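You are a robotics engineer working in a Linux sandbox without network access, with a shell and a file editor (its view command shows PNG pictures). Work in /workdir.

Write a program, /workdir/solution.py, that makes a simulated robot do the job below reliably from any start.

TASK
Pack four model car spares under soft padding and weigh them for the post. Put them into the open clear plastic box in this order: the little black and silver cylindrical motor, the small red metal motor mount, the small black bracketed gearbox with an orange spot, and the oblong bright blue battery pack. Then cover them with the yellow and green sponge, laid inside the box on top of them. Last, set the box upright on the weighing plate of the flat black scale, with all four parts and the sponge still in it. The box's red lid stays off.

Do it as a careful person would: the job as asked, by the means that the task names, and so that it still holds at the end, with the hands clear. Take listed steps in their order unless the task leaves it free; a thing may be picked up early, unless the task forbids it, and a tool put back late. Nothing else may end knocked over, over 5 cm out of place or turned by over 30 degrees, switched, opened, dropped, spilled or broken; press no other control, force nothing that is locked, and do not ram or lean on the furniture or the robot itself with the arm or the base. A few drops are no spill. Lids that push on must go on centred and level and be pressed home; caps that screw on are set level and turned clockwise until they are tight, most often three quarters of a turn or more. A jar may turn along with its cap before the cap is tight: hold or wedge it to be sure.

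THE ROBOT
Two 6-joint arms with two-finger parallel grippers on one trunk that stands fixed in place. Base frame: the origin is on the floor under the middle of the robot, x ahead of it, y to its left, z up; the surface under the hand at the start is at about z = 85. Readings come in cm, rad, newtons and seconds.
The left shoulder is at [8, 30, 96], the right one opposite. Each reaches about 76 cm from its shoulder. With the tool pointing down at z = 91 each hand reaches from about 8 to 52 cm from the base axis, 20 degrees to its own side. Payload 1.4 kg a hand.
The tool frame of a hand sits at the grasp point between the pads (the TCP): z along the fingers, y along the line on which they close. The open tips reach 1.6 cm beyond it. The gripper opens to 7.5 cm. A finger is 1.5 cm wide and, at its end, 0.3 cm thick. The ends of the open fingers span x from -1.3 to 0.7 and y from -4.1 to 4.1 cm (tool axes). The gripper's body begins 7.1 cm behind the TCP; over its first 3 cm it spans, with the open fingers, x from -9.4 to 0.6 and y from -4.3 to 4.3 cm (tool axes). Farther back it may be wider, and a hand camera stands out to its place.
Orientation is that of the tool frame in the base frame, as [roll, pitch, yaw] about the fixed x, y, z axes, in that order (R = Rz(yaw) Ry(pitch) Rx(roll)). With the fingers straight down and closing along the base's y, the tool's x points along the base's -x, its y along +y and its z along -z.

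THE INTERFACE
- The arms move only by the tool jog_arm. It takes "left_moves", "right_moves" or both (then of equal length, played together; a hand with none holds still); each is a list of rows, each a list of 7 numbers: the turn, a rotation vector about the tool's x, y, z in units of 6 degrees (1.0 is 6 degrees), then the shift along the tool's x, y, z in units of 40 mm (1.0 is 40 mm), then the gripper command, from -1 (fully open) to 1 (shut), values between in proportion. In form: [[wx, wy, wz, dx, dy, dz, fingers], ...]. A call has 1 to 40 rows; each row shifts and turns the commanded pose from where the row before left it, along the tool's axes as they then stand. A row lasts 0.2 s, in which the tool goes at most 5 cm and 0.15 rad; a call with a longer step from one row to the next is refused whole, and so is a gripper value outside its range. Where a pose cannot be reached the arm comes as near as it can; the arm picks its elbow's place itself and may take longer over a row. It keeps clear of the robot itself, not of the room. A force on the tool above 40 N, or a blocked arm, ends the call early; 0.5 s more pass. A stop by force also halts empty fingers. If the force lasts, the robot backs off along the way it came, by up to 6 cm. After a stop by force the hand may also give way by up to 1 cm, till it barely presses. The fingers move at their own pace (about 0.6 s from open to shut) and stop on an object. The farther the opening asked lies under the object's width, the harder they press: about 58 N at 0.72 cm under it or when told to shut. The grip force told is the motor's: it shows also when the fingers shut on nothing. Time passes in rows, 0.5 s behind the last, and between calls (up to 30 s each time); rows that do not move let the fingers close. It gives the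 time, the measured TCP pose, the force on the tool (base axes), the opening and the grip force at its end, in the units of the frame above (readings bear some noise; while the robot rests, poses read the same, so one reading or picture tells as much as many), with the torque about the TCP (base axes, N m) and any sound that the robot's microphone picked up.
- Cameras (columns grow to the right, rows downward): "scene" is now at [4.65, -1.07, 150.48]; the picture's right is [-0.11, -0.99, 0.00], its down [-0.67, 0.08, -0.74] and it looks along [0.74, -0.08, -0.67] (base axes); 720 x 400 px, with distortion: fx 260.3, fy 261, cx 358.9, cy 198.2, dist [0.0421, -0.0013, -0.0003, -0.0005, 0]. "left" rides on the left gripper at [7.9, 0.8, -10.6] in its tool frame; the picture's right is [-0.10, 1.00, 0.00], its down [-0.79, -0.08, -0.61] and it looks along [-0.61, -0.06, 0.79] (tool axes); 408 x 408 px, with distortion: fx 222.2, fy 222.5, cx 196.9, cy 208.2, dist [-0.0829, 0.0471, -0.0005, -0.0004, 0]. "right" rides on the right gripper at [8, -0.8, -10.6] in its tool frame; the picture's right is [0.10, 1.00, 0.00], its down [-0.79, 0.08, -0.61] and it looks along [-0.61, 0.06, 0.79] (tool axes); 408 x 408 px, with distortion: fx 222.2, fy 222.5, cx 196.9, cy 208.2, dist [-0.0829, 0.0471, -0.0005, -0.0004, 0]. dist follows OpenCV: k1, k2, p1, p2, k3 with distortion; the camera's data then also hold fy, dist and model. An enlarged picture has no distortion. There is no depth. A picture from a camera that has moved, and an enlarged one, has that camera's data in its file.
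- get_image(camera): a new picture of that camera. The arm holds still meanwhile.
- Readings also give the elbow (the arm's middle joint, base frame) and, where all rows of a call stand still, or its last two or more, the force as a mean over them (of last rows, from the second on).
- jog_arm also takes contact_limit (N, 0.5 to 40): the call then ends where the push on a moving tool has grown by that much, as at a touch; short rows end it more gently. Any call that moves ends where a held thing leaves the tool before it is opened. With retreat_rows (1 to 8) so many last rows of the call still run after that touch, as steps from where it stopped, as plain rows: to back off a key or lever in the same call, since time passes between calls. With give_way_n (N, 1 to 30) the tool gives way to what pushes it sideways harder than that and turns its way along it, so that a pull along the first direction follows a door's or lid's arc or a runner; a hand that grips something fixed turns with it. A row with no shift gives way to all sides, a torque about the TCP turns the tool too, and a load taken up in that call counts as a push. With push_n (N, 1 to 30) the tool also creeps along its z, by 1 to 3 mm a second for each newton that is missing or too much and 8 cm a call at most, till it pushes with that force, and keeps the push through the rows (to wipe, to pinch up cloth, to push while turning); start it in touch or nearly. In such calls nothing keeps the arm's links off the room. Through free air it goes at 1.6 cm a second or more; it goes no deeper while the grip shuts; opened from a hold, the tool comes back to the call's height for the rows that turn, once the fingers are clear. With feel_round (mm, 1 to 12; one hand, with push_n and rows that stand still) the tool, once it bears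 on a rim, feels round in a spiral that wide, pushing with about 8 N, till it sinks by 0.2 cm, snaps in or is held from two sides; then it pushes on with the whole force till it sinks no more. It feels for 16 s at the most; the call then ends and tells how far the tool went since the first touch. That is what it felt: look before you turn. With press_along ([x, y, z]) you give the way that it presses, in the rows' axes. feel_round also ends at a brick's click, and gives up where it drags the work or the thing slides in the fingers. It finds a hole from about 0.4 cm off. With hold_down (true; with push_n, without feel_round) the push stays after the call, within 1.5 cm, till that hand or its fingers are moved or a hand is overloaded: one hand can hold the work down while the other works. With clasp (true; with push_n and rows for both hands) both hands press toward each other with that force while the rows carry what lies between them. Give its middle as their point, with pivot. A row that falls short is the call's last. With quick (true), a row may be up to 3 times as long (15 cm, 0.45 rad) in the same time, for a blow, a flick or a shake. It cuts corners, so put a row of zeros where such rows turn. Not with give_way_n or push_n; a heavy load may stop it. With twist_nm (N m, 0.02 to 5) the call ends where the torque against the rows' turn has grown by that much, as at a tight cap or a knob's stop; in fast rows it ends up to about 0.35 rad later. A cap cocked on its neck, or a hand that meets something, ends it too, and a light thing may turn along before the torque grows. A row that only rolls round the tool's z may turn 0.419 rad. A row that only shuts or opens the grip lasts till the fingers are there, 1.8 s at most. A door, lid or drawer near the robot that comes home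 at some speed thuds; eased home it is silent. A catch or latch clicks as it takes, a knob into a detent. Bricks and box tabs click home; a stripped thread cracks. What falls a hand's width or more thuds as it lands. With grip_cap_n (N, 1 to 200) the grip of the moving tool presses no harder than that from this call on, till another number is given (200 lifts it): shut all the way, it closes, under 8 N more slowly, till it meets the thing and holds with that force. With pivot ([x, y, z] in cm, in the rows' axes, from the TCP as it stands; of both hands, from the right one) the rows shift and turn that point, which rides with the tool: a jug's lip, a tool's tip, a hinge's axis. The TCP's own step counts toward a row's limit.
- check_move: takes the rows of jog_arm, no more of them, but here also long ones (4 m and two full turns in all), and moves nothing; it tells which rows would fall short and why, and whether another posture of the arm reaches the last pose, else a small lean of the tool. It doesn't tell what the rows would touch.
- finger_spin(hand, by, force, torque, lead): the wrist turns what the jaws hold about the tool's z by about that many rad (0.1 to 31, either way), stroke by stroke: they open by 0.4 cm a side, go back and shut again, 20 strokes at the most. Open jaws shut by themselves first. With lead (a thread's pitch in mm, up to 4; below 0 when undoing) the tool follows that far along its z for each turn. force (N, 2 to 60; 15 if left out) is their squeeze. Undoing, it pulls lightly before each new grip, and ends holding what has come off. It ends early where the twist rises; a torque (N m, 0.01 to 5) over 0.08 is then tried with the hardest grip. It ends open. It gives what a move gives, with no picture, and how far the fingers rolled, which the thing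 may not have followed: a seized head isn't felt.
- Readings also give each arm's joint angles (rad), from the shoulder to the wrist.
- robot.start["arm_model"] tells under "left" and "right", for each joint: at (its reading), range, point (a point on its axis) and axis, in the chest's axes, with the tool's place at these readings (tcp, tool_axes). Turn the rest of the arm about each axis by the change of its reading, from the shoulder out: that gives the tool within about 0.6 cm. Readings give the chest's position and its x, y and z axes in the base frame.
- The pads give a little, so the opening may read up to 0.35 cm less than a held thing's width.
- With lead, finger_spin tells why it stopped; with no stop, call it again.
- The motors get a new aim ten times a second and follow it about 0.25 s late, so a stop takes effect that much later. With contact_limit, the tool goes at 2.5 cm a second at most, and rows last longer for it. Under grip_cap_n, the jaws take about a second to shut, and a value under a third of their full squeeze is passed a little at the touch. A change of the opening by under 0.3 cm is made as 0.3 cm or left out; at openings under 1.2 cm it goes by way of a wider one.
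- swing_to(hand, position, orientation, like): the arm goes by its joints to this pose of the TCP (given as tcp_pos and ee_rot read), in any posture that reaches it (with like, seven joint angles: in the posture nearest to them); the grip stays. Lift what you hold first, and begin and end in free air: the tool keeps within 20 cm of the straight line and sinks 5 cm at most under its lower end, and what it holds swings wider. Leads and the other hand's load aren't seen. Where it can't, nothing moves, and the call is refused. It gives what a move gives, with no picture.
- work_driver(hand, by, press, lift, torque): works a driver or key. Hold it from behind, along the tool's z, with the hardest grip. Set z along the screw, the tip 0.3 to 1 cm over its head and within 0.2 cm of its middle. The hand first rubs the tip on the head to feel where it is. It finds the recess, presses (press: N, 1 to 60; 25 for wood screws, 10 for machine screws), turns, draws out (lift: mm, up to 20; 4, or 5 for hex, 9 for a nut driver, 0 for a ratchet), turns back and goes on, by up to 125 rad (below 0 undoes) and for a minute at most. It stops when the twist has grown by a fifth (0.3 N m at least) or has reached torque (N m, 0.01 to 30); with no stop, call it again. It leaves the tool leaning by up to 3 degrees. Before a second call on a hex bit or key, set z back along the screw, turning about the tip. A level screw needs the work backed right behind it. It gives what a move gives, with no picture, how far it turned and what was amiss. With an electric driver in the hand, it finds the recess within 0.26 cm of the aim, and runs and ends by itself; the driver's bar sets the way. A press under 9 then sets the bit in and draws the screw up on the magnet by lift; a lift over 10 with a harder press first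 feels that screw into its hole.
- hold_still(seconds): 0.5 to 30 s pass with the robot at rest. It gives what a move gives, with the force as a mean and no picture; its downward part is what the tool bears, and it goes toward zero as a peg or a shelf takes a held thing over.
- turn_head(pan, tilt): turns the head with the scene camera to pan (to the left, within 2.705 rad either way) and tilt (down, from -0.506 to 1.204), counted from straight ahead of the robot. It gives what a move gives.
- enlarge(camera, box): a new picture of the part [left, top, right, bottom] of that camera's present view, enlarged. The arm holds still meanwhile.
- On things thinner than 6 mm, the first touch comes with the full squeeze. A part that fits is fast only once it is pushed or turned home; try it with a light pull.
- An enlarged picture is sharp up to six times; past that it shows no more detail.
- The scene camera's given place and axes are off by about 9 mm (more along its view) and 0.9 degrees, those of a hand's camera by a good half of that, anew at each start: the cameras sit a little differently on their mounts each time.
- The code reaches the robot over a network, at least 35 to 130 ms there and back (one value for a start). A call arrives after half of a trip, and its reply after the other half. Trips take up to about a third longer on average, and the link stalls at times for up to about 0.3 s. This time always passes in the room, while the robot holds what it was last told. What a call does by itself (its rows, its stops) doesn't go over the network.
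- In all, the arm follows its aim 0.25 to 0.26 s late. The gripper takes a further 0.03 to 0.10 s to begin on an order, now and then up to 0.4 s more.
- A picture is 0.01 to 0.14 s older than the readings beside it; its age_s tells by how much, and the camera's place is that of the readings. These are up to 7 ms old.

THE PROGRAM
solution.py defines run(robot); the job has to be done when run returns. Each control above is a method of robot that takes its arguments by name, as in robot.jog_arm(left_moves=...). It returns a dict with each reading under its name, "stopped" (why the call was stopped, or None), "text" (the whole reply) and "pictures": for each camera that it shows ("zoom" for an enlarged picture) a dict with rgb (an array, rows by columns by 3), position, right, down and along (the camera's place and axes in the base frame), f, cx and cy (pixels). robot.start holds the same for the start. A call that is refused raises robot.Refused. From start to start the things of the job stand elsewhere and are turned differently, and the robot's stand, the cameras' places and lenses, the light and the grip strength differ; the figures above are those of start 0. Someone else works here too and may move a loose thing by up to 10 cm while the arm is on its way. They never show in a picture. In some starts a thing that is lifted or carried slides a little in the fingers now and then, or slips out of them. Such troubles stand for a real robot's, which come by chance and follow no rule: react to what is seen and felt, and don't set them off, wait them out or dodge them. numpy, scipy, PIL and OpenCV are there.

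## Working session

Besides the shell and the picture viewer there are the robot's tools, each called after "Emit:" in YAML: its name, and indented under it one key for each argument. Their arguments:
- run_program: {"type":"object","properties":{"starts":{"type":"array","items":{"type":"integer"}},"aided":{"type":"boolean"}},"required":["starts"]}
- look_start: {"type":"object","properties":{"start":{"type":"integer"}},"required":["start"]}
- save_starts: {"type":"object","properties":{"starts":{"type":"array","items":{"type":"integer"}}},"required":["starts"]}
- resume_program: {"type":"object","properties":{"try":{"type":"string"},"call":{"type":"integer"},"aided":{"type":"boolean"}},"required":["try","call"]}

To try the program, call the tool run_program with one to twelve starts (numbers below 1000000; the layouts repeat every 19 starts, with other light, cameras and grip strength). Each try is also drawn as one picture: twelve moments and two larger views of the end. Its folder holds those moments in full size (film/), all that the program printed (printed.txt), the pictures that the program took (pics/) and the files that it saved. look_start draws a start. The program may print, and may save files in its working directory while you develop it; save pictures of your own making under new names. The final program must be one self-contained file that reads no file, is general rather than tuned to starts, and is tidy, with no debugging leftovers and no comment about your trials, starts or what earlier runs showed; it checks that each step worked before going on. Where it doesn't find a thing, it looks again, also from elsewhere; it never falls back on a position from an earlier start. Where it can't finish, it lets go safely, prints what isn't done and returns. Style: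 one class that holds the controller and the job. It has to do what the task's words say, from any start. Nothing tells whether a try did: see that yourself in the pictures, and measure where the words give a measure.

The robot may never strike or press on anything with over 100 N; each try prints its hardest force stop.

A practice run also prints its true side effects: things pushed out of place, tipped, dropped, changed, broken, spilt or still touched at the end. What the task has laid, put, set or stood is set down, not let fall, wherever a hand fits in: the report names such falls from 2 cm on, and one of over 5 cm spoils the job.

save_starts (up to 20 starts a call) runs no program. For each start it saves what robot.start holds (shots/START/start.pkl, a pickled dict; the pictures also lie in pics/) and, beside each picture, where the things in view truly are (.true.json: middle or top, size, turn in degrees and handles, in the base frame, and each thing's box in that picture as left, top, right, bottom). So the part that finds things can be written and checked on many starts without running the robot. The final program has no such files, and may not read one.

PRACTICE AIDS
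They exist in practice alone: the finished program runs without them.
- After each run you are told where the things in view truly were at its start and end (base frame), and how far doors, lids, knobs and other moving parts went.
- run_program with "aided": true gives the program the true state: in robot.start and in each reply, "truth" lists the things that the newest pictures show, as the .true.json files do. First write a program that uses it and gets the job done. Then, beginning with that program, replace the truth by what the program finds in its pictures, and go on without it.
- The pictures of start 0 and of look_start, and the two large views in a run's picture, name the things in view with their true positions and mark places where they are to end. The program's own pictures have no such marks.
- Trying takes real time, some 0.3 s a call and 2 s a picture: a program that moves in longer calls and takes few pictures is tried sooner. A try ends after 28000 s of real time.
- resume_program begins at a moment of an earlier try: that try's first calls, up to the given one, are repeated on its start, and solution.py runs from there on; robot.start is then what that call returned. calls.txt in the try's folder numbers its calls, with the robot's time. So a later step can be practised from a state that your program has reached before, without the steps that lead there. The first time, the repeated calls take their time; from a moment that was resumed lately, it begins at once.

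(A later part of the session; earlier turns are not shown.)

```bash
cd /workdir/dev; ls; cat build.sh; wc -l p*.py; cat p1_head.py
```

```text
__pycache__
base_exp.py
build.sh
clean.py
e1.py
e2.py
e3.py
ed.py
kin.py
lg.sh
lib.py
p1_head.py
p2_find.py
p3_plan.py
p4_job.py
p9_dev.py
p9x.py
reg.py
show_truth.py
showpics.py
t1.py
t10.py
t11.py
t12.py
t13.py
t14.py
t15.py
t16.py
t17.py
t2.py
t3.py
t4.py
t5.py
t6.py
t7.py
t8.py
t9.py
viz.py
#!/bin/bash
cd /workdir/dev
cat p1_head.py p2_find.py p3_plan.py p4_job.py > clean.py
if [ "$1" = final ]; then cp clean.py ../solution.py; else cat clean.py p9_dev.py > ../solution.py; fi
python -m py_compile clean.py && (python -m pyflakes clean.py 2>/dev/null || true); wc -l clean.py
  303 p1_head.py
  207 p2_find.py
  367 p3_plan.py
  505 p4_job.py
   83 p9_dev.py
    6 p9x.py
 1471 total
"""Pack four model car spares under a sponge in a clear box and set the box on the scale.

The head camera maps the table and finds the things on it. The arms' readings are some degrees off,
so each hand finds its true pose by matching the table's grain in its own camera against that map.
Lengths are in cm and angles in rad. A tool pose is [x, y, z, heading, tilt, lean]: the heading
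points away from the hand's camera, the tilt turns the fingers from straight down toward the heading,
and the lean turns them along the line on which they close.
"""
from itertools import product
from types import SimpleNamespace as Record

import cv2
import numpy as np
from scipy.ndimage import map_coordinates
from scipy.optimize import least_squares
from scipy.spatial.transform import Rotation

TABLE = 85.0
SIDES = {"left": 1, "right": -1}
UP = np.array([0, 0, 1.0])
rad = np.radians


# ---------------------------------------------------------------------------------------- shapes

def outline(half_x, half_y, corner):
    """Points round a rectangle with rounded corners."""
    turn = np.concatenate([np.linspace(k, k + 1, 5) for k in range(4)]) * np.pi / 2
    signs = np.repeat([[1, 1], [-1, 1], [-1, -1], [1, -1]], 5, axis=0)
    return signs * [half_x - corner, half_y - corner] + corner * np.c_[np.cos(turn), np.sin(turn)]


def prism(half_x, half_y, height, corner=0.1, at=(0, 0)):
    ring = outline(half_x, half_y, corner) + at
    return np.vstack([np.insert(ring, 2, z, axis=1) for z in (0, height)])


def roller(radius, start, end, height):
    """A cylinder that lies along y with its axis at this height."""
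    ring = outline(radius, radius, radius) + [0, height]
    return np.vstack([np.insert(ring, 1, y, axis=1) for y in (start, end)])


# Each thing is a union of convex pieces that stand on z = 0. Its grips are the directions in which
# the fingers may close on it, as (degrees from its x axis, width, cost).
SHAPES = {
    "motor": Record(
        size=(1.6, 2.1, 1.5), grips=[(0, 1.6, 0.0), (90, 2.1, 1.5)],
        pieces=[roller(0.71, -1.05, 0.85, 0.75), prism(0.8, 0.1, 1.5, at=(0, 0.95)),
                roller(0.1, 1.0, 1.9, 0.75)]),
    "mount": Record(
        size=(1.4, 1.9, 1.0), grips=[(0, 1.4, 0.0), (90, 1.9, 0.5)],
        pieces=[prism(0.7, 0.68, 0.8, at=(0, -0.27)), prism(0.23, 0.48, 1.0, at=(0.47, 0.47))]),
    "gearbox": Record(
        size=(2.3, 2.4, 1.2), grips=[(0, 2.3, 0.0), (90, 2.4, 0.3)],
        pieces=[prism(0.72, 0.72, 1.1, 0.72, at=(-0.3, 0.2)), prism(0.45, 0.45, 1.1, 0.45, at=(0.7, 0.05)),
                prism(0.27, 1.2, 0.8, at=(-0.85, 0))]),
    "battery": Record(
        size=(3.8, 2.3, 1.0), grips=[(90, 2.3, 0.0), (0, 3.8, 0.5)], pieces=[prism(1.9, 1.13, 0.95, 0.2)]),
    "sponge": Record(size=(9.0, 6.0, 3.2), grips=[(90, 6.0, 0.0)], pieces=[prism(4.5, 3.0, 3.2, 0.6)]),
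    "scale": Record(size=(22.0, 17.0, 1.8), pieces=[np.vstack([
        np.insert(outline(9.7, 7.2, 1.5), 2, 0, axis=1), np.insert(outline(11.0, 8.5, 2.0), 2, 1.8, axis=1)])]),
    "box": Record(size=(16.2, 9.0, 6.1), pieces=[np.vstack([
        np.insert(outline(7.15, 3.65, 2.0), 2, 0, axis=1), np.insert(outline(8.1, 4.5, 2.6), 2, 6.1, axis=1)])]),
}
PARTS = ("motor", "mount", "gearbox", "battery")
RIM_WIDTH, RIM_CORNER, WALL_THICKNESS, WALL_SLOPE, BOX_FLOOR = 0.5, 2.6, 0.7, 0.08, 0.4
SPONGE_TOP = 5.0  # over the foot of the packed box
PLATE_OFFSET, DISPLAY_OFFSET = -1.8, 8.6  # along the scale's x axis

# A finger, at these z of the tool: its thickness and the x of its back edge.
FINGER_Z = (-6.5, -5.0, -4.0, -3.0, -2.0, -1.0, 0.0, 1.0, 1.3, 1.6)
FINGER_THICKNESS = (2.3, 2.3, 1.95, 1.52, 1.11, 0.72, 0.53, 0.355, 0.29, 0.2)
FINGER_BACK = (-9.4, -8.5, -5.7, -4.2, -3.34, -2.74, -2.09, -1.34, -0.98, -0.4)
FINGER_FRONT, FULL_OPENING = 0.5, 7.5


def turn(vector):
    return Rotation.from_rotvec(vector).as_matrix()


def to_world(thing, points):
    """Points in a thing's own frame (origin in the middle of its foot) in the base frame."""
    return np.asarray(points, float) @ turn([0, 0, thing.yaw]).T + thing.at


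def to_local(thing, points):
    return (points - thing.at) @ turn([0, 0, thing.yaw])


def placed(box, inner):
    """A pose given in the box's frame, in the base frame."""
    return Record(at=to_world(box, inner.at), yaw=box.yaw + inner.yaw)


def inside_box(box, thing):
    """A pose given in the base frame, in the box's frame."""
    return changed(thing, at=to_local(box, thing.at), yaw=thing.yaw - box.yaw)


def wrap(angle, period=2 * np.pi):
    return (angle + period / 2) % period - period / 2


def finger_edges(opening, z):
    """Four edges of each finger at these z: outer front, inner back, inner front and outer back."""
    thick, back = np.interp(z, FINGER_Z, FINGER_THICKNESS), np.interp(z, FINGER_Z, FINGER_BACK)
    front, inner = np.full(len(z), FINGER_FRONT), np.full(len(z), opening / 2)
    edges = [(front, inner + thick), (back, inner), (front, inner), (back, inner + thick)]
    return np.array([[np.c_[x, side * y, z] for x, y in edges] for side in (-1, 1)])


# --------------------------------------------------------------------------------------- cameras

def make_view(picture):
    axes = Rotation.from_matrix(np.c_[picture["right"], picture["down"], picture["along"]]).as_matrix()
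    logs = np.log(cv2.GaussianBlur(picture["rgb"].astype(np.float32), (0, 0), 0.5) + 10)
    return Record(logs=logs, seen=np.ones(logs.shape[:2], np.float32), eye=np.array(picture["position"], float),
                  axes=axes, focal=np.array([picture["f"], picture.get("fy", picture["f"])]),
                  centre=np.array([picture["cx"], picture["cy"]]), dist=picture.get("dist", np.zeros(5)))


def changed(record, **fields):
    return Record(**{**vars(record), **fields})


def nudged(view, nudge, pivot):
    """The view with its camera turned about the pivot by nudge[:3] and shifted by nudge[3:]."""
    spin = turn(nudge[:3])
    return changed(view, eye=pivot + nudge[3:] + spin @ (view.eye - pivot), axes=spin @ view.axes)


def project(view, points):
    local = (points - view.eye) @ view.axes
    x, y = np.moveaxis(local[..., :2] / np.maximum(local[..., 2:], 1e-3), -1, 0)
    k1, k2, p1, p2 = view.dist[:4]
    r2 = np.minimum(x * x + y * y, 4)
    gain = 1 + k1 * r2 + k2 * r2 * r2
    return np.stack([x * gain + 2 * p1 * x * y + p2 * (r2 + 2 * x * x),
                     y * gain + 2 * p2 * x * y + p1 * (r2 + 2 * y * y)], -1) * view.focal + view.centre


def cast(eye, directions, z):
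    """Where rays from the eye meet the level z."""
    return eye + directions * (z - eye[..., 2:]) / np.minimum(directions[..., 2:], -1e-3)


def level_grid(low, high, z, per_cm):
    x, y = np.meshgrid(*(np.arange(a, b, 1 / per_cm) for a, b in zip(low, high)))
    return np.dstack([x, y, np.full(x.shape, z)])


def sample(view, image, points):
    pixels = np.clip(project(view, points), -99, 9999).astype(np.float32)
    return cv2.remap(image, pixels[..., 0], pixels[..., 1], cv2.INTER_LINEAR)


def stitch(views, low, high, per_cm, level=TABLE):
    """One view straight down on a level, from views that share their eye."""
    grid = level_grid(low, high, level, per_cm)
    seen = [sample(view, cv2.erode(view.seen, None, borderValue=0), grid) > 0.99 for view in views]
    count = np.sum(seen, 0, dtype=np.float32)
    logs = sum(sample(view, view.logs, grid) * mask[..., None] for view, mask in zip(views, seen))
    eye = views[0].eye
    return Record(logs=logs / np.maximum(count, 1)[..., None], seen=np.minimum(count, 1), eye=eye,
                  axes=np.diag([1.0, 1.0, -1.0]), focal=np.full(2, per_cm * (eye[2] - level)),
                  centre=(eye[:2] - low) * per_cm, dist=np.zeros(5), grid=grid, per_cm=per_cm)


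def blur(image, sigma, mask=None):
    if mask is None:
        return cv2.GaussianBlur(image.astype(np.float32), (0, 0), sigma)
    return blur(image * mask, sigma) / (blur(mask, sigma) + 1e-4)


def disc(radius):
    return cv2.getStructuringElement(cv2.MORPH_ELLIPSE, (2 * round(radius) + 1,) * 2)


def grown(mask, radius):
    """The mask widened by so many pixels, or narrowed if that is below zero."""
    return (cv2.dilate if radius > 0 else cv2.erode)(mask.astype(np.uint8), disc(abs(radius))) > 0


def hues(logs):
    """Redness and yellowness of each pixel; both are near zero for grey."""
    return logs[..., 0] - logs[..., 1:].mean(-1), logs[..., 1] - logs[..., 2]


def bare_table(view):
    red, yellow = hues(view.logs)
    return (red > 0.25) & (red < 1.25) & (np.abs(yellow - 0.04) < 0.3 * red) & (view.seen > 0)


# ----------------------------------------------------------------------- finding the hand's pose

GRAIN_PER_CM = 8


def grain(view, grid):
    """The table's fine pattern in colour and in gloss, seen from above, and where it shows."""
    red, grey = (np.maximum(np.exp(logs) - 9, 1) for logs in (view.logs[..., 0], view.logs[..., 1:].mean(-1)))
    layers = sample(view, np.dstack([np.log(np.maximum(red ** 2.2 - grey ** 2.2, 1)) / 2.2, np.log(grey),
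                                     bare_table(view)]).astype(np.float32), grid)
    mask = grown(layers[..., 2] > 0.99, -2).astype(np.float32)
    bands = [(blur(layers[..., k], 1.1, mask) - blur(layers[..., k], wide, mask)) * mask
             for k, wide in enumerate((3.5, 6))]
    return np.dstack([band / np.sqrt(blur(band * band, 5, mask) + 1e-6) for band in bands]), mask


def match_grain(chart, view, half, reach):
    """Middles of table patches as the view places them, and where the chart has the same patches."""
    origin = chart.grid[0, 0, :2]
    span = min(2.2 * (view.eye[2] - TABLE), 30)
    low, high = (np.clip((view.eye[:2] + s * span - origin) * GRAIN_PER_CM, 0, chart.grid.shape[1::-1]).astype(int)
                 for s in (-1, 1))
    grid = chart.grid[low[1]:high[1], low[0]:high[0]]
    if min(grid.shape[:2]) < 8:
        return np.zeros((2, 0, 3))
    pattern, mask = grain(view, grid)
    half, reach = int(half * GRAIN_PER_CM), int(reach * GRAIN_PER_CM)
    padded = np.pad(chart.pattern, [(half + reach,) * 2] * 2 + [(0, 0)])[low[1]:, low[0]:]
    size, pairs = 2 * (half + reach) + 1, []
    for i in range(half, mask.shape[0] - half, 12):
        for j in range(half, mask.shape[1] - half, 12):
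            patch = np.s_[i - half:i + half + 1, j - half:j + half + 1]
            if mask[patch].mean() < 0.6:
                continue
            score = cv2.matchTemplate(padded[i:i + size, j:j + size], pattern[patch], cv2.TM_CCORR)
            row, col = np.unravel_index(score.argmax(), score.shape)
            if 0 < row < 2 * reach and 0 < col < 2 * reach and score.max() > 0.4 * mask[patch].sum():
                peaks = (score[row, col - 1:col + 2], score[row - 1:row + 2, col])
                fine = [0.5 * (a - c) / (a - 2 * b + c - 1e-9) for a, b, c in peaks]
                middle = grid[patch][mask[patch] > 0].mean(0)
                pairs.append((middle, middle + np.r_[np.add([col, row], fine) - reach, 0] / GRAIN_PER_CM))
    return np.array(pairs).reshape(-1, 2, 3).transpose(1, 0, 2)


def misses(view, rays, targets):
    """How far rays (in the camera's axes) land on the table from their targets."""
    return (cast(view.eye, rays @ view.axes.T, TABLE) - targets)[:, :2]


def register(chart, view, pivot, doubt, least):
    """The nudge about the pivot that makes a hand's view agree with the chart in at least so many patches, or None.

    The doubt says how large each of the nudge's six numbers may well be."""
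    nudge = np.zeros(6)
    for half, reach, tolerance in ((2.5, 1.5 + 45 * doubt[0], 0.7), (2.0, 1.5, 0.35), (1.5, 0.6, 0.2)):
        now = nudged(view, nudge, pivot)
        sources, targets = match_grain(chart, now, half, reach)
        if len(sources) < 0.6 * least:
            return None
        rays = (sources - now.eye) @ now.axes
        good = cv2.estimateAffine2D(sources[:, :2].copy(), targets[:, :2].copy(),
                                    ransacReprojThreshold=tolerance)[1].ravel() > 0
        for _ in range(3):
            nudge = least_squares(
                lambda x: np.r_[misses(nudged(view, x, pivot), rays, targets)[good].ravel() * 1.5 / tolerance, x / doubt],
                nudge, loss="soft_l1").x
            good = np.linalg.norm(misses(nudged(view, nudge, pivot), rays, targets), axis=1) < tolerance
    if good.sum() < max(least, 0.5 * len(good)):
        return None
    return Record(nudge=nudge, rays=rays[good], targets=targets[good])


def head_nudge(head, sightings):
    """The nudges of the head's camera and of each sighting that make the views and readings agree best."""
    def errors(x):
        fixed = nudged(head, x[:6], head.eye)
        rows = [x[:3] / 0.01, x[3:6] / 0.6]
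        for sighting, nudge in zip(sightings, x[6:].reshape(-1, 6)):
            targets = cast(fixed.eye, (sighting.targets - head.eye) @ head.axes @ fixed.axes.T, TABLE)
            view = nudged(sighting.view, nudge, sighting.tcp)
            rows += [misses(view, sighting.rays, targets).ravel() / 0.15, nudge[:3] / 0.08, nudge[3:] / 0.35]
        return np.concatenate(rows)
    return least_squares(errors, np.concatenate([np.zeros(6)] + [s.nudge for s in sightings])).x.reshape(-1, 6)


def camera_shift(views):
    """How far a hand camera sits from its given place, from the edges of the open fingers.

    The views are in the tool's frame."""
    lines = finger_edges(FULL_OPENING, np.arange(1.4, -4.1, -0.15))[:, :2]
    lines = [lines[0, 0], lines[1, 0], lines[0, 1, :26], lines[1, 1, :26]]
    lines += [np.linspace([FINGER_FRONT, y, 1.6], [FINGER_FRONT, y + 0.15, 1.6], 7) for y in (-3.98, 3.83)]
    points = np.vstack([(line[1:] + line[:-1]) / 2 for line in lines])
    along = np.vstack([np.diff(project(views[0], line), axis=0) for line in lines])
    along /= np.linalg.norm(along, axis=1, keepdims=True)
    slopes = [(view, np.gradient(blur(view.logs[..., k], 0.6))) for view in views for k in (0, 1)]
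    best = np.zeros(3)
    for span, steps in ((1.6, 21), (0.2, 9), (0.05, 5)):
        shifts = best + np.stack(np.meshgrid(*[np.linspace(-span, span, steps)] * 3), -1).reshape(-1, 3)
        score = 0
        for view, (down, right) in slopes:
            where = np.moveaxis(project(view, points - shifts[:, None])[..., ::-1], -1, 0)
            across = (map_coordinates(right, where, order=1) * along[:, 1]
                      - map_coordinates(down, where, order=1) * along[:, 0])
            score = score + np.sqrt(np.abs(across)).sum(1)
        best = shifts[score.argmax()]
    return best
```

```bash
cd /workdir/dev; cat p2_find.py
```

```text
# ---------------------------------------------------------------------------- finding the things

def paint(view, pieces):
    """The pixels of the view that these convex pieces cover."""
    mask = np.zeros(view.seen.shape, np.uint8)
    for piece in pieces:
        corners = np.clip(project(view, piece), -2000, 2000) * 16
        cv2.fillConvexPoly(mask, cv2.convexHull(corners.astype(np.int32)), 1, shift=4)
    return mask > 0


def silhouette(view, name, thing):
    return paint(view, [to_world(thing, piece) for piece in SHAPES[name].pieces])


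def read_colours(view, table=None):
    """Adds masks of the colours that the things have to a view from above.

    The table is the convex outline of its top; without it, it is taken from the view."""
    red, yellow = hues(view.logs)
    bare = grown(bare_table(view), -1)
    if table is None:
        _, labels, stats, _ = cv2.connectedComponentsWithStats(grown(bare, -0.4 * view.per_cm).astype(np.uint8))
        top = grown(labels == 1 + stats[1:, cv2.CC_STAT_AREA].argmax(), 0.4 * view.per_cm)
        table = np.insert(cv2.convexHull(view.grid[top][:, :2].astype(np.float32))[:, 0], 2, TABLE, axis=1)
    small = [cv2.resize(a.astype(np.float32), None, fx=0.25, fy=0.25, interpolation=cv2.INTER_AREA)
             for a in (red * bare, view.logs[..., 0] * bare, bare)]
    weight = blur(small[2], 0.6 * view.per_cm) + 0.02
    usual_red, usual_light = (
        cv2.resize((blur(a, 0.6 * view.per_cm) + 0.02 * a.sum() / (small[2].sum() + 1)) / weight, red.shape[::-1])
        for a in small[:2])
    known = paint(view, [table]) & (view.seen > 0)
    blue = known & (yellow < -0.35) & (red < 0)
    sponge = known & ((yellow > 0.2) & (red < 0) | (yellow > 0.5) & (red < 1.25 * yellow))
    grey = known & (red < 0.55 * usual_red) & ~blue & ~sponge
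    vivid = known & (red > usual_red + 0.45) & (yellow < 0.3)
    return changed(view, table=table, known=known, blue=blue, sponge=sponge, green=sponge & (red < 0), grey=grey,
                   vivid=vivid, light=view.logs[..., 1] - usual_light)


def best_stencil(view, evidence, stencil, near, span, yaws):
    """The place and turn, within span of near, at which a stencil drawn at near fits the evidence best."""
    span, best = int(span * view.per_cm), Record(at=near, yaw=0.0, score=-1.0)
    padded = np.pad(evidence.astype(np.float32), span)
    for yaw in yaws:
        weights = stencil(Record(at=near, yaw=yaw)).astype(np.float32)
        left, top, width, height = cv2.boundingRect((weights != 0).astype(np.uint8))
        if width:
            score = cv2.matchTemplate(padded[top:top + height + 2 * span, left:left + width + 2 * span],
                                      weights[top:top + height, left:left + width], cv2.TM_CCORR)
            _, value, _, place = cv2.minMaxLoc(score)
            if value > best.score:
                shift = np.subtract(place, span) / view.per_cm
                best = Record(at=near + np.r_[shift, 0], yaw=wrap(yaw), score=value)
    return best


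def contrast_stencil(inside, outside):
    return (inside / max(inside.sum(), 1) - outside / max(outside.sum(), 1)) / 2


def fit_stencil(view, evidence, visible, stencil, near, span, yaws, least_share):
    """Searches coarsely, then finely. A score of 1 is a perfect fit of as much as is visible."""
    best = best_stencil(view, evidence * visible, stencil, near, span, yaws)
    finer = (yaws[1] - yaws[0]) * np.linspace(-1, 1, 9) if len(yaws) > 1 else 0
    best = best_stencil(view, evidence * visible, stencil, best.at, 0.7, np.atleast_1d(best.yaw + finer))
    return changed(best, score=best.score / max((np.abs(stencil(best)) * visible).sum(), least_share))


def fit_solid(view, name, mask, visible, near, span, yaws):
    """Fits a thing's silhouette to a mask."""
    def stencil(pose):
        inside = silhouette(view, name, pose)
        return contrast_stencil(inside, grown(inside, (0.4 if name in PARTS else 1.0) * view.per_cm) & ~inside)
    return fit_stencil(view, 2.0 * mask - 1, visible, stencil, near, span, yaws, 0.6)


def within_rim(view, box, inset):
    """The pixels that lie within the box's rim by at least this much."""
    length, width, height = SHAPES["box"].size
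    ring = outline(length / 2 - inset, width / 2 - inset, RIM_CORNER - inset)
    return paint(view, [to_world(box, np.insert(ring, 2, height - 0.1, axis=1))])


def fit_box(views, near, span, yaws):
    """Fits the box by its rim, which is a milky ring."""
    view = stitch(views, near[:2] - span - 11, near[:2] + span + 11, 8 if span > 3 else 14,
                  near[2] + SHAPES["box"].size[2] - 0.1)
    fine, wide = (blur(view.logs[..., 1:].min(-1), sigma * view.per_cm, view.seen) for sigma in (0.08, 0.5))

    def stencil(pose):
        rings = [within_rim(view, pose, inset) for inset in (-0.55, -0.15, 0.05, RIM_WIDTH, 0.65, 0.95)]
        return contrast_stencil(rings[2] & ~rings[3], rings[0] & ~rings[1] | rings[4] & ~rings[5])
    return fit_stencil(view, np.clip((fine - wide) / 0.04, -1, 1), view.seen, stencil, near, span, yaws, 0.25)


def blobs(view, mask, least, most):
    """The mask's connected pieces with an area (cm2) in this range, largest first."""
    closed = grown(grown(mask, 0.2 * view.per_cm), -0.2 * view.per_cm)
    _, labels, stats, _ = cv2.connectedComponentsWithStats(closed.astype(np.uint8))
    areas = stats[:, cv2.CC_STAT_AREA] / view.per_cm ** 2
    return [labels == k for k in np.argsort(-areas) if k and least < areas[k] < most]


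def foot(view, mask, height):
    """The place on the table of a thing of this height that shows as this mask."""
    middle = cast(view.eye, view.grid[mask].mean(0) - view.eye, TABLE + height / 2)
    return np.r_[middle[:2], TABLE]


def within_reach(point):
    return np.hypot(point[0] - 8, abs(point[1]) - 30) < 78


def covered(view, things, margin=0.3):
    """The pixels that these things cover."""
    pieces = [to_world(thing, piece) for name, thing in things.items() if name in SHAPES
              for piece in SHAPES[name].pieces]
    return grown(paint(view, pieces), margin * view.per_cm)


def find_scale(view, visible, old):
    """The scale, with its x axis toward the display, or None."""
    def display(fit):
        window = paint(view, [to_world(fit, np.insert(outline(0.9, 2.6, 0.1) + [DISPLAY_OFFSET, 0], 2, 1.8, axis=1))])
        return (contrast_stencil(window, grown(window, 0.8 * view.per_cm) & ~window) * view.light).sum()
    if old:
        fit = fit_solid(view, "scale", view.grey, visible, old.at, 1.5, old.yaw + rad([-3, 0, 3]))
        if fit.score > 0.75:
            return fit
    places = [foot(view, blob, 1.8) for blob in blobs(view, grown(view.grey & visible, -1.2 * view.per_cm), 30, 600)]
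    fits = [fit_solid(view, "scale", view.grey, visible, at, 8, rad(np.arange(0, 180, 6))) for at in places]
    fits = [changed(fit, yaw=fit.yaw + flip) for fit in fits for flip in (0, np.pi) if fit.score > 0.6]
    return max((fit for fit in fits if within_reach(fit.at)), key=lambda fit: fit.score + display(fit), default=None)


def find_sponge(view, visible):
    """The sponge, or None. With no green showing, it has to fit its outline all the better."""
    fits = []
    for blob in blobs(view, view.sponge & visible, 25, 125):
        fit = fit_solid(view, "sponge", view.sponge, visible, foot(view, blob, 3.2), 4, rad(np.arange(0, 180, 6)))
        fits.append(changed(fit, score=fit.score - 0.15 * ((blob & view.green).sum() < 0.05 * blob.sum())))
    return max((fit for fit in fits if fit.score > 0.6 and within_reach(fit.at)), key=lambda fit: fit.score, default=None)


def spot_parts(view, visible):
    """Rough places of small things that lie alone on the table, each with the parts that it may be."""
    spots = []
    for names, mask, least, most in ((["battery"], view.blue, 0.8, 18), (["mount"], view.vivid, 0.8, 7),
                                     (["motor", "gearbox"], view.grey, 1.5, 13)):
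        for blob in blobs(view, mask & visible, least, most):
            hull = paint(view, [view.grid[blob]])
            depth = cv2.distanceTransform(blob.astype(np.uint8), cv2.DIST_L2, 3).max() / view.per_cm
            around = grown(hull, 1.4 * view.per_cm) & ~grown(hull, 0.7 * view.per_cm) & visible
            alone = (around & bare_table(view)).sum() > 0.4 * around.sum()
            if alone and (len(names) == 1 or depth > 0.45) and within_reach(foot(view, hull, 1.1)):
                spots.append(Record(at=foot(view, hull, 1.1), names=names))
                visible = visible & ~grown(hull, 0.7 * view.per_cm if "battery" in names else 2)
    return spots


def fit_small(views, table, things, name, near, yaws):
    """Fits a part or the sponge in a close view. Its shine is the share of it that is not dark."""
    reach = SHAPES[name].size[0] + 4
    view = read_colours(stitch(views, near[:2] - reach, near[:2] + reach, 20 if name in PARTS else 10), table)
    mask = {"mount": view.vivid, "sponge": view.sponge, "battery": view.grey | view.blue}.get(name, view.grey | view.vivid)
    others = {key: things[key] for key in ("box", "scale", "sponge") if key in things and key != name}
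    visible = view.known & (~covered(view, others, 0.15) | mask & ~view.grey)
    fit = fit_solid(view, name, mask, visible, near, 1.8, yaws)
    body = silhouette(view, name, fit) & view.grey & visible
    return changed(fit, shine=(view.light[body] > -0.15).sum() / max(body.sum(), 1))


def find_packed(views, box, name, others):
    """A part on the box's floor, in the box's frame, or None. The other things are not taken for it."""
    view = stitch(views, box.at[:2] - 11, box.at[:2] + 11, 16)
    free = paint(view, [to_world(box, prism(6.6, 3.0, 1.8, 1.8))]) & (view.seen > 0) & ~covered(view, others, 0.15)
    colours, direct = np.dstack([view.logs[..., 0], *hues(view.logs)]), within_rim(view, box, RIM_WIDTH)
    contrast = (colours - np.median(colours[direct], axis=0)) * np.where(direct[..., None], 1.0, [1.3, 2.0, 2.0])
    dark, red, blue = contrast[..., 0] < -0.25, contrast[..., 1] > 0.25, contrast[..., 2] < -0.2
    if name == "battery":
        mask = paint(view, [view.grid[blob] for blob in blobs(view, blue & free, 1.0, 18)])
    else:
        mask = free & (red if name == "mount" else dark & ~blue)
    fit = fit_solid(view, name, mask, view.seen, box.at + BOX_FLOOR * UP, 7, rad(np.arange(0, 360, 15)))
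    return inside_box(box, fit) if fit.score > 0.3 else None


def find_cover(views, box):
    """The sponge that lies in the box, in the box's frame, or None."""
    view = stitch(views, box.at[:2] - 12, box.at[:2] + 12, 10, box.at[2] + SPONGE_TOP)
    red, yellow = hues(view.logs)
    mask = (red < 0.04) & (yellow > 0.1) | (yellow > 0.4) & (red < 0.8 * yellow)
    near = box.at + (SPONGE_TOP - SHAPES["sponge"].size[2]) * UP
    visible = within_rim(view, box, 0.7) | ~covered(view, {"box": box})
    fit = fit_solid(view, "sponge", mask, visible, near, 5, box.yaw + rad(np.arange(-88, 90, 8)))
    return inside_box(box, fit) if fit.score > 0.4 else None


def clutter_map(view, visible):
    """How far each place on the table is from the things that have no part in the job, and from the edge."""
    other = grown(visible & ~bare_table(view), -0.3 * view.per_cm)
    other = np.any([np.zeros_like(other)] + blobs(view, other, 14, np.inf), 0)
    gaps, margins = (cv2.distanceTransform(free.astype(np.uint8), cv2.DIST_L2, 5) / view.per_cm
                     for free in (~other, view.known))
    return Record(gaps=gaps - 0.3, margins=margins, origin=view.grid[0, 0, :2], per_cm=view.per_cm)
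```

```bash
cd /workdir/dev; cat p3_plan.py
```

```text
# --------------------------------------------------------------------------------------- the arms

SHOULDER = np.array([6.0, 30.0, 96.0])  # on the left arm's upright axis
SHOULDER_OUT, UPPER_ARM, FOREARM, WRIST_LINK, ELBOW_KINK = 2.0, 26.4, 25.22, 7.4, 0.24
WRIST_TO_TCP, FINGERTIP, CAMERA = np.array([[4.4, 0, 16.63], [0.05, 0, 1.4], [8.0, 0, -10.6]])
PITCH_LIMIT, ROLL_LIMIT, LEAST_BEND, MOST_BEND = 1.536, 2.06, 0.3, 2.8
BODY = np.array([[x, y, z] for x in (-9.4, -4.5, 0.6) for y in (-4.8, 0, 4.8) for z in (-7.1, -10.0)]
                + [[8.6 + 1.9 * np.cos(a), y, -11.4 + 1.9 * np.sin(a)] for a in rad([-30, 10, 50, 90]) for y in (-2, 2)]
                + [[x, y, z] for x in (1.2, 7.6) for y in (-3, 3) for z in (-15, -19)])


def tool_axes(poses):
    return Rotation.from_euler("ZYX", poses[..., 3:] * [1, -1, 1]).as_matrix() * [-1, 1, -1]


def tool_pose(position, axes):
    return np.r_[position, Rotation.from_matrix(axes * [-1, 1, -1]).as_euler("ZYX") * [1, -1, 1]]


def tool_points(poses, points):
    """Points of the tool's frame in the base frame, for each pose."""
    return points @ np.swapaxes(tool_axes(poses), -1, -2) + poses[..., None, :3]


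def wrist(hand, position, axes):
    """The wrist's place from the shoulder, its pitch from straight down, and its three joints' axes."""
    place, fingers = position - axes @ WRIST_TO_TCP - hand.shoulder, axes[..., 2]
    out = place * [1, 1, 0] / np.linalg.norm(place[..., :2], axis=-1, keepdims=True)
    pitch = np.arctan2((fingers * out).sum(-1), -fingers[..., 2])
    swing = out * np.cos(pitch)[..., None] + UP * np.sin(pitch)[..., None]
    return place, pitch, np.stack([np.cross(UP, out), swing, fingers], -1)


def skew(hand, position, axes):
    """The turn from the tool's axes as read to its true axes."""
    return turn(wrist(hand, position, axes)[2] @ hand.twist)


def as_read(hand, poses):
    """The position and axes that the arm reads when its tool truly has these poses."""
    position, true_axes = poses[..., :3] - hand.shift, tool_axes(poses)
    axes = true_axes
    for _ in range(3):
        axes = np.swapaxes(skew(hand, position, axes), -1, -2) @ true_axes
    return position, axes


def joint_room(hand, poses):
    """How far the joints stay from their limits at these poses; below zero they are out of reach."""
    position, axes = as_read(hand, poses)
    place, pitch, joints = wrist(hand, position, axes)
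    out = np.linalg.norm(place[..., :2], axis=-1) - SHOULDER_OUT - WRIST_LINK * np.sin(pitch)
    up = place[..., 2] + WRIST_LINK * np.cos(pitch)
    bend = np.arccos(np.clip((out ** 2 + up ** 2 - UPPER_ARM ** 2 - FOREARM ** 2) / (2 * UPPER_ARM * FOREARM), -1, 1))
    lift = np.arctan2(out, up) - np.arctan2(FOREARM * np.sin(bend), UPPER_ARM + FOREARM * np.cos(bend))
    roll = np.arccos(np.clip(-(axes[..., 0] * joints[..., 1]).sum(-1), -1, 1))
    return np.min([(bend - LEAST_BEND) / 3, MOST_BEND - bend, ROLL_LIMIT - roll,
                   PITCH_LIMIT - np.abs(np.pi - pitch - lift - bend - ELBOW_KINK)], axis=0)


def bearing(hand, point):
    return np.arctan2(point[..., 1] - hand.shoulder[1], point[..., 0] - hand.shoulder[0])


def route(hand, start, goal, fractions):
    """Poses on the way from start to goal, swinging round the arm's upright axis."""
    a, b = (np.r_[bearing(hand, p), np.linalg.norm((p[:3] - hand.shoulder)[:2]), p[2],
                  wrap(p[3] - bearing(hand, p)), p[4:]] for p in (start, goal))
    swing, out, z, heading, tilt, lean = (a + np.outer(fractions, b - a)).T
    return np.c_[hand.shoulder[:2] + out[:, None] * np.c_[np.cos(swing), np.sin(swing)], z, heading + swing, tilt, lean]


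def backed(poses, rise):
    """The poses drawn back by this height, between straight up and along the fingers."""
    fingers = tool_axes(poses)[..., 2]
    back = UP - 0.6 * fingers * [1, 1, 0]
    return np.concatenate([poses[..., :3] + rise * back, poses[..., 3:]], -1)


def shrugged(hand, pose, rise):
    """The pose after the shoulder alone has raised the tool by this much."""
    arm = pose[:3] - hand.shoulder
    spin = turn(np.cross(arm, UP) * rise / (arm[:2] ** 2).sum())
    return tool_pose(hand.shoulder + spin @ arm, spin @ tool_axes(pose))


def carried(poses, old, new):
    """Tool poses that keep their place on a thing as it goes from its old pose to a new one."""
    return np.concatenate([to_world(new, to_local(old, poses[..., :3])), poses[..., 3:] + [new.yaw - old.yaw, 0, 0]], -1)


# -------------------------------------------------------------------------------------- planning

SLOTS = {"motor": (-3.1, 1.3), "mount": (-3.1, -1.3), "gearbox": (-0.4, 0.0), "battery": (2.8, 0.0)}
PICK_RISE = {"sponge": 7.8, "box": 4.0, **dict.fromkeys(PARTS, 7.8)}
PLACE_RISE = {"sponge": 5.5, "box": 1.8, **dict.fromkeys(PARTS, 7.4)}
NO_LOAD = np.zeros((0, 3))
SPONGE_BITE, SPONGE_LEVEL, WALL_BITE = 1.1, 2.7, 2.4
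DRAG_RISE, TRAVEL_Z, CLUTTER_HEIGHT, WORST_COST = 3.5, 97.5, 10.0, 14.0


def combinations(*choices):
    return (values.ravel() for values in np.meshgrid(*choices, indexing="ij"))


def beside(local, length, width, corner):
    """The signed distance of points from a rounded rectangle about the origin."""
    excess = np.abs(local[..., :2]) - [length / 2 - corner, width / 2 - corner]
    return np.linalg.norm(np.maximum(excess, 0), axis=-1) + np.minimum(excess.max(-1), 0) - corner


def look_up(clutter, layer, points):
    cells = np.moveaxis((points[..., 1::-1] - clutter.origin[::-1]) * clutter.per_cm, -1, 0)
    return map_coordinates(getattr(clutter, layer), cells, order=0, mode="nearest")


def distance(name, thing, points):
    """How far points are from a thing; the box counts as its walls."""
    if name == "clutter":
        aside, above = look_up(thing, "gaps", points), points[..., 2] - TABLE - CLUTTER_HEIGHT
    else:
        local, (length, width, height) = to_local(thing, points), SHAPES[name].size
        aside, above = beside(local, length, width, RIM_CORNER if name == "box" else 0.3), local[..., 2] - height
        if name == "box":
            aside = np.abs(aside + WALL_THICKNESS / 2 - WALL_SLOPE * np.minimum(above, 0)) - WALL_THICKNESS / 2
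    return np.hypot(np.maximum(aside, 0), np.maximum(above, 0)) + np.minimum(np.maximum(aside, above), 0)


def crowding(poses, opening, load, things):
    """A cost for how near the hand and its load come to the table and the things at these poses."""
    fingers = finger_edges(opening, np.linspace(1.6, -6.5, 16)).reshape(-1, 3)
    points = tool_points(poses, np.vstack([BODY, fingers, load]))
    cost = np.maximum(1 - (points[:, :len(BODY), 2].min(1) - TABLE) / 1.2, 0) ** 2 * 3
    for name, thing in things.items():
        if name == "clutter" or np.linalg.norm(thing.at - poses[:, :3], axis=1).min() < 30:
            wanted, weight = {"box": (0.7, 1), "scale": (0.8, 1), "clutter": (1.2, 1)}.get(name, (0.5, 0.45))
            cost += weight * np.maximum(1 - distance(name, thing, points).min(1) / wanted, 0) ** 2
    return 4 * cost


def cheapest(hand, poses, costs, opening, load, things, rise):
    """The best of these poses to go down to, counting reach and room, or None."""
    room = np.minimum(joint_room(hand, poses), joint_room(hand, backed(poses, rise)))
    costs = np.where(room > 0.02, costs + 10 * np.maximum(0.1 - room, 0), np.inf)
    order, best = np.argsort(costs), Record(cost=WORST_COST, pose=None)
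    for first in range(0, len(order), 200):
        batch = order[first:first + 200]
        batch = batch[costs[batch] < best.cost]
        if not len(batch):
            break
        totals = costs[batch] + np.max([crowding(backed(poses[batch], part * rise), opening, load, things)
                                        for part in (0, 0.6)], axis=0)
        if totals.min() < best.cost:
            best = Record(cost=totals.min(), pose=poses[batch[totals.argmin()]])
    return None if best.pose is None else best


def poses_at(spots, angles, anchor, lowest):
    """Poses with these angles that put a tool point over the spots, and the lowest of some others level with them."""
    axes = tool_axes(np.c_[spots, angles])
    return np.c_[spots[:, :2] - (axes @ anchor)[:, :2], spots[:, 2] - (axes[:, 2] @ lowest.T).min(1), angles]


def fingertips(opening):
    return finger_edges(opening, np.array([1.0, 1.6])).reshape(-1, 3)


def grasps(name, thing, tilt):
    """Ways to take hold of a thing at this tilt, as sets of poses with their costs, width and opening."""
    origin = Record(at=np.zeros(3), yaw=0.0)
    if name == "box":
        length, width, height = SHAPES[name].size
        walls = [(side, length / 2, 0) for side in (0, 180)] + list(product((90, 270), [width / 2], (0, -2.5, 2.5, -5, 5)))
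        for (side, out, along), flip in product(walls, (-90, 90)):
            spot = np.array([[out - WALL_THICKNESS / 2 - WALL_SLOPE, along, height - WALL_BITE]])
            axes = turn([0, WALL_SLOPE, 0]) @ tool_axes(np.array([0, 0, 0, rad(flip), tilt, 0]))
            anchor = FINGERTIP - [0.3, 0, 1.0]
            pose = poses_at(spot, tool_pose(UP, axes)[None, 3:], anchor, fingertips(0))
            yield Record(poses=carried(pose, origin, changed(thing, yaw=thing.yaw + rad(side))),
                         costs=np.array([0.15 * along ** 2]), width=WALL_THICKNESS, opening=2.4)
        return
    sponge = name == "sponge"
    for (direction, width, cost), along in product(SHAPES[name].grips, (0, -1.5, 1.5) if sponge else (0,)):
        flip, askew, lean = combinations((0, 180), (0,) if sponge else (0, -12, 12, -24, 24), (0, -6, 6))
        opening = min(width + 2.2, FULL_OPENING)
        spots = np.tile([along, 0, SHAPES[name].size[2] - SPONGE_BITE if sponge else 0.15], (len(flip), 1))
        angles = np.c_[rad(direction + 90 + flip + askew), np.full(len(flip), tilt), rad(lean)]
        yield Record(poses=carried(poses_at(spots, angles, FINGERTIP, fingertips(opening)), origin, thing),
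                     costs=cost + 0.5 * abs(along) + (askew / 15) ** 2 + np.abs(lean) / 3, width=width, opening=opening)


def load_of(name, thing, pose, width):
    """What the hand holds after it has gripped the thing at this pose."""
    lattice = np.array(list(product(np.linspace(-0.5, 0.5, 5), (-0.5, 0, 0.5), (0, 1)))) * SHAPES[name].size
    corners = to_world(thing, SHAPES[name].pieces[0][::2] if name == "box" else lattice)
    corners = (corners - pose[:3]) @ tool_axes(pose)
    if name != "box":
        corners[:, 1] -= corners[:, 1].mean()
    return Record(name=name, corners=corners, width=width, yaw=thing.yaw - pose[3], slant=pose[4:], source=pose)


def release_opening(load):
    return 2.0 if load.name == "box" else load.width + (0.2 if load.name == "sponge" else 0.5)


def set_down(hand, load, things, packed):
    """The best pose for setting the load down where it belongs, or None. Packed parts are in the box's frame."""
    name, base = load.name, things["scale" if load.name == "box" else "box"]
    others = {key: thing for key, thing in things.items() if key != name}
    if name == "box":
        u, v, yaw, tilt, lean = combinations(*[np.arange(-1.5, 1.6, 0.5)] * 2, np.arange(0, 360, 10), (0,), (0,))
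        spots = np.c_[u + PLATE_OFFSET, v, np.full(len(u), SHAPES["scale"].size[2])]
        costs = u ** 2 + v ** 2 + np.abs(wrap(base.yaw + rad(yaw) - things["box"].yaw)) + 0.5 * np.abs(np.sin(2 * rad(yaw)))
        del others["scale"]
    elif name == "sponge":
        ends = np.array([to_world(part, piece)[:, 0] for key, part in packed.items()
                         for piece in [prism(SHAPES[key].size[0] / 2, SHAPES[key].size[1] / 2, 0)]])
        u, yaw, tilt, lean = combinations((0, -0.5, 0.5), (0, 180), (0, -5, 5, -10, 10), (0, -5, 5))
        spots = np.c_[u + np.clip((ends.min() + ends.max()) / 2, -2, 2), 0 * u, np.full(len(u), SPONGE_LEVEL)]
        costs = 2 * np.abs(u) + (tilt / 7) ** 2 + (lean / 5) ** 2
    else:
        u, v, yaw, tilt, lean = combinations(*[np.arange(-1.6, 1.7, 0.4)] * 2, np.arange(0, 360, 10),
                                             (0, -7, 7, -14, 14), (0, -6, 6, -12, 12))
        spots = np.c_[u + SLOTS[name][0], v + SLOTS[name][1], np.full(len(u), BOX_FLOOR + 0.15)]
        costs = u ** 2 + v ** 2 + (tilt / 15) ** 2 + (lean / 15) ** 2
        yaw = yaw + np.degrees(load.yaw)
        others.update({key: placed(base, part) for key, part in packed.items()})
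    angles = np.c_[base.yaw + rad(yaw) - load.yaw, load.slant + rad(np.c_[tilt, lean])]
    ahead = np.abs(wrap(angles[:, 0] - bearing(hand, base.at))) < ROLL_LIMIT
    opening = release_opening(load)
    poses = poses_at(to_world(base, spots[ahead]), angles[ahead], load.corners.mean(0),
                     np.vstack([load.corners, fingertips(opening)]))
    return cheapest(hand, poses, costs[ahead], opening, load.corners, others, PLACE_RISE[name])


def overhang(things, points):
    """A cost for how near each set of points comes to the table's edge."""
    return np.maximum(3.5 - look_up(things["clutter"], "margins", points).min(-1), 0) ** 2


def set_nearer(hand, load, things, packed):
    """The best pose for standing the box on the table where both hands reach into it, or None."""
    x, y, spin = combinations(np.arange(34, 56, 1.5), np.arange(-14, 15, 1.5), rad([0, -20, 20, -40, 40]))
    spots, others = np.c_[x, y, np.full(len(x), TABLE)], {key: things[key] for key in things if key != "box"}
    angles = np.c_[things["box"].yaw + spin - load.yaw, np.tile(load.slant, (len(x), 1))]
    poses = poses_at(spots, angles, load.corners.mean(0), load.corners)
    costs = np.hypot(x - 40, y) / 3 + np.abs(spin) + overhang(things, tool_points(poses, load.corners)) / 3
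    for part in set(PARTS) & set(things):
        local = Rotation.from_rotvec(np.outer(things["box"].yaw + spin, -UP)).apply(things[part].at - spots)
        costs += np.maximum(4.5 - beside(local, *SHAPES["box"].size[:2], RIM_CORNER), 0) ** 2
    return cheapest(hand, poses, costs, release_opening(load), load.corners, others, PICK_RISE["box"])


def grasp_options(hands, name, things, packed):
    """The good ways of gripping a thing where it lies, best first."""
    others = {key: thing for key, thing in things.items() if key != name}
    if "sponge" in packed:
        others["sponge"] = placed(things["box"], packed["sponge"])
    options = []
    for hand, tilt in product(hands, rad(np.arange(-30, 61, 5))):
        for grasp in grasps(name, things[name], tilt):
            pick = cheapest(hand, grasp.poses, grasp.costs + 3 * (tilt - rad(25)) ** 2, grasp.opening, NO_LOAD,
                            others, PICK_RISE[name])
            if pick:
                options.append(changed(pick, hand=hand, width=grasp.width, opening=grasp.opening))
    return sorted(options, key=lambda option: option.cost)


def plan_transfer(hands, name, things, packed, destination=set_down):
    """The best hand and grasp for taking a thing to its place, or None."""
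    best, tried = None, 0
    for option in grasp_options(hands, name, things, packed):
        if best and (option.cost > best.cost or name in PARTS and tried > 5):
            break
        place = destination(option.hand, load_of(name, things[name], option.pose, option.width), things, packed)
        tried += 1
        if place and (best is None or option.cost + place.cost < best.cost):
            best = changed(option, cost=option.cost + place.cost, place=place)
    return best




def shortfall(hand, name, thing, shifts):
    """By how much the thing, moved by each of these shifts, still lies too far off for an easy grip."""
    toward = bearing(hand, thing.at)
    grips = [pose for grasp in grasps(name, thing, rad(35)) for pose in grasp.poses[grasp.costs < 0.1]]
    room = [np.max([joint_room(hand, grip + shifts + step) for grip in grips], 0)
            for step in np.outer(np.arange(0, 18, 1.5), [-np.cos(toward), -np.sin(toward), 0, 0, 0, 0])]
    return 1.5 * (np.cumsum(np.array(room) > 0.05, 0) == 0).sum(0)


def press_angles(toward, rolls):
    """Angles of a hand that points down and away from its shoulder, with their costs."""
    swing, pitch, roll = combinations(rad(np.arange(-40, 41, 10)), rad(np.arange(15, 66, 2.5)), rad(rolls))
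    axes = tool_axes(np.c_[np.zeros((len(roll), 3)), toward + swing, pitch, 0 * roll]) @ turn(np.outer(roll, UP))
    return np.array([tool_pose(UP, each)[3:] for each in axes]), swing ** 2 + pitch + np.abs(roll) / 3


def plan_drag(hands, name, things):
    """How to press the fingertips on a thing and slide it toward where it can be gripped, or None.

    Two fingertips side by side can turn the thing too; the shut and rolled hand reaches farther.
    A thing rolls over if it is pressed nearer to its leading edge than it is high."""
    thing, (length, width, height) = things[name], SHAPES[name].size
    others = {key: other for key, other in things.items() if key != name}
    hand = min(hands, key=lambda hand: np.linalg.norm(thing.at - hand.shoulder))
    shifts = np.c_[tuple(combinations(*[np.arange(-13.5, 14, 1.5)] * 2, *[[0]] * 4))]
    shifts = shifts[np.linalg.norm(shifts, axis=1) > 2]
    lengths = np.linalg.norm(shifts, axis=1)
    pulls, plans = height * shifts[:, :3] / lengths[:, None], []
    for opening, rolls, spins in [(0.3, [-90, -60, 0, 60, 90], [0])] + [(2.8, [0], np.arange(-60, 61, 15))] * (name == "sponge"):
        angles, awkward = press_angles(bearing(hand, thing.at), rolls)
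        goals = [changed(thing, yaw=thing.yaw + spin) for spin in rad(spins)]
        usual = np.concatenate([lengths / 8 + abs(goal.yaw - thing.yaw) + shortfall(hand, name, goal, shifts) / 2
                                for goal in goals])
        for u, v in product(np.linspace(-0.3, 0.3, 5), np.linspace(-0.25, 0.25, 5)):
            spot = np.array([u * length, v * width, height - 0.3])
            poses = poses_at(np.tile(to_world(thing, spot), (len(angles), 1)), angles, FINGERTIP, fingertips(opening))
            start = cheapest(hand, poses, awkward + (3 * u) ** 2, opening, NO_LOAD, others, DRAG_RISE)
            if start:
                load = load_of(name, thing, start.pose, width).corners
                ends = np.vstack([carried(start.pose, thing, goal) + shifts for goal in goals])
                leads = np.array([beside(spot + pulls @ turn(goal.yaw * UP), length, width, 0.3) for goal in goals])
                rolling = np.maximum(np.maximum(leads, leads[len(goals) // 2]).ravel() + height / 4, 0) ** 2
                end = cheapest(hand, ends, usual + 8 * rolling + overhang(things, tool_points(ends, load)),
                               opening, load, others, DRAG_RISE)
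                if end:
                    plans.append(changed(start, cost=start.cost + end.cost, hand=hand, opening=opening, end=end.pose))
    return min(plans, key=lambda plan: plan.cost, default=None)


def sight_angles(points):
    """How far ahead of the tool's axis and how far aside the hand's camera sees points of the tool's frame."""
    x, y, z = np.moveaxis(points - CAMERA, -1, 0)
    return np.arctan2(-x, z), np.abs(np.arctan2(y, np.hypot(x, z)))


def hidden(hand, poses, points, things):
    """For each pose, the share of these points that the hand's camera would miss or see only through the box."""
    ahead, aside = sight_angles((points - poses[:, None, :3]) @ tool_axes(poses))
    missed = (ahead < rad(2)) | (ahead > rad(55)) | (aside > rad(33))
    if hand.load:
        load_ahead, load_aside = sight_angles(hand.load.corners)
        missed |= (ahead > load_ahead.min() - rad(4)) & (aside < load_aside.max() + rad(2))
    middle = points.mean(0)
    if "box" in things and beside(to_local(things["box"], middle), *SHAPES["box"].size[:2], RIM_CORNER) > -1:
        rays = middle + np.linspace(0.1, 0.7, 25)[:, None] * (tool_points(poses, CAMERA[None]) - middle)
        missed |= distance("box", things["box"], rays).min(1, keepdims=True) < 0.8
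    return missed.mean(1)


def viewpoint(hand, points, things, near=None):
    """The best pose for looking at these points and at the table round them; the near one, if that will do."""
    middle = points.mean(0)
    heading, tilt, ahead, aside = combinations(rad(np.arange(-100, 101, 10)), rad([0, 10, 20, 30, 35]),
                                               rad([5, 15, 25, 35]), (0, -4, 4, -8, 8))
    poses = np.c_[np.tile([*middle[:2], TRAVEL_Z + 1], (len(tilt), 1)), heading + bearing(hand, middle), tilt, 0 * tilt]
    camera = tool_points(poses, CAMERA[None])[:, 0] - middle
    offsets = np.c_[camera[:, 2] * np.tan(tilt + ahead), aside, 0 * tilt]
    poses[:, :2] -= (camera + Rotation.from_rotvec(np.outer(poses[:, 3], UP)).apply(offsets))[:, :2]
    costs = 3 * (tilt + ahead - rad(35)) ** 2 + np.abs(ahead - rad(20)) + np.abs(aside) / 20
    if near is not None:
        costs = np.r_[costs + 1.2 + np.abs(wrap(poses[:, 3] - near[3])), 12 * max(near[4] - rad(35), 0)]
        poses = np.vstack([poses, near])
    costs += 5 * hidden(hand, poses, points, things) + 100 * (joint_room(hand, poses) < 0.015)
    return Record(cost=costs.min(), pose=poses[costs.argmin()], hand=hand)
```

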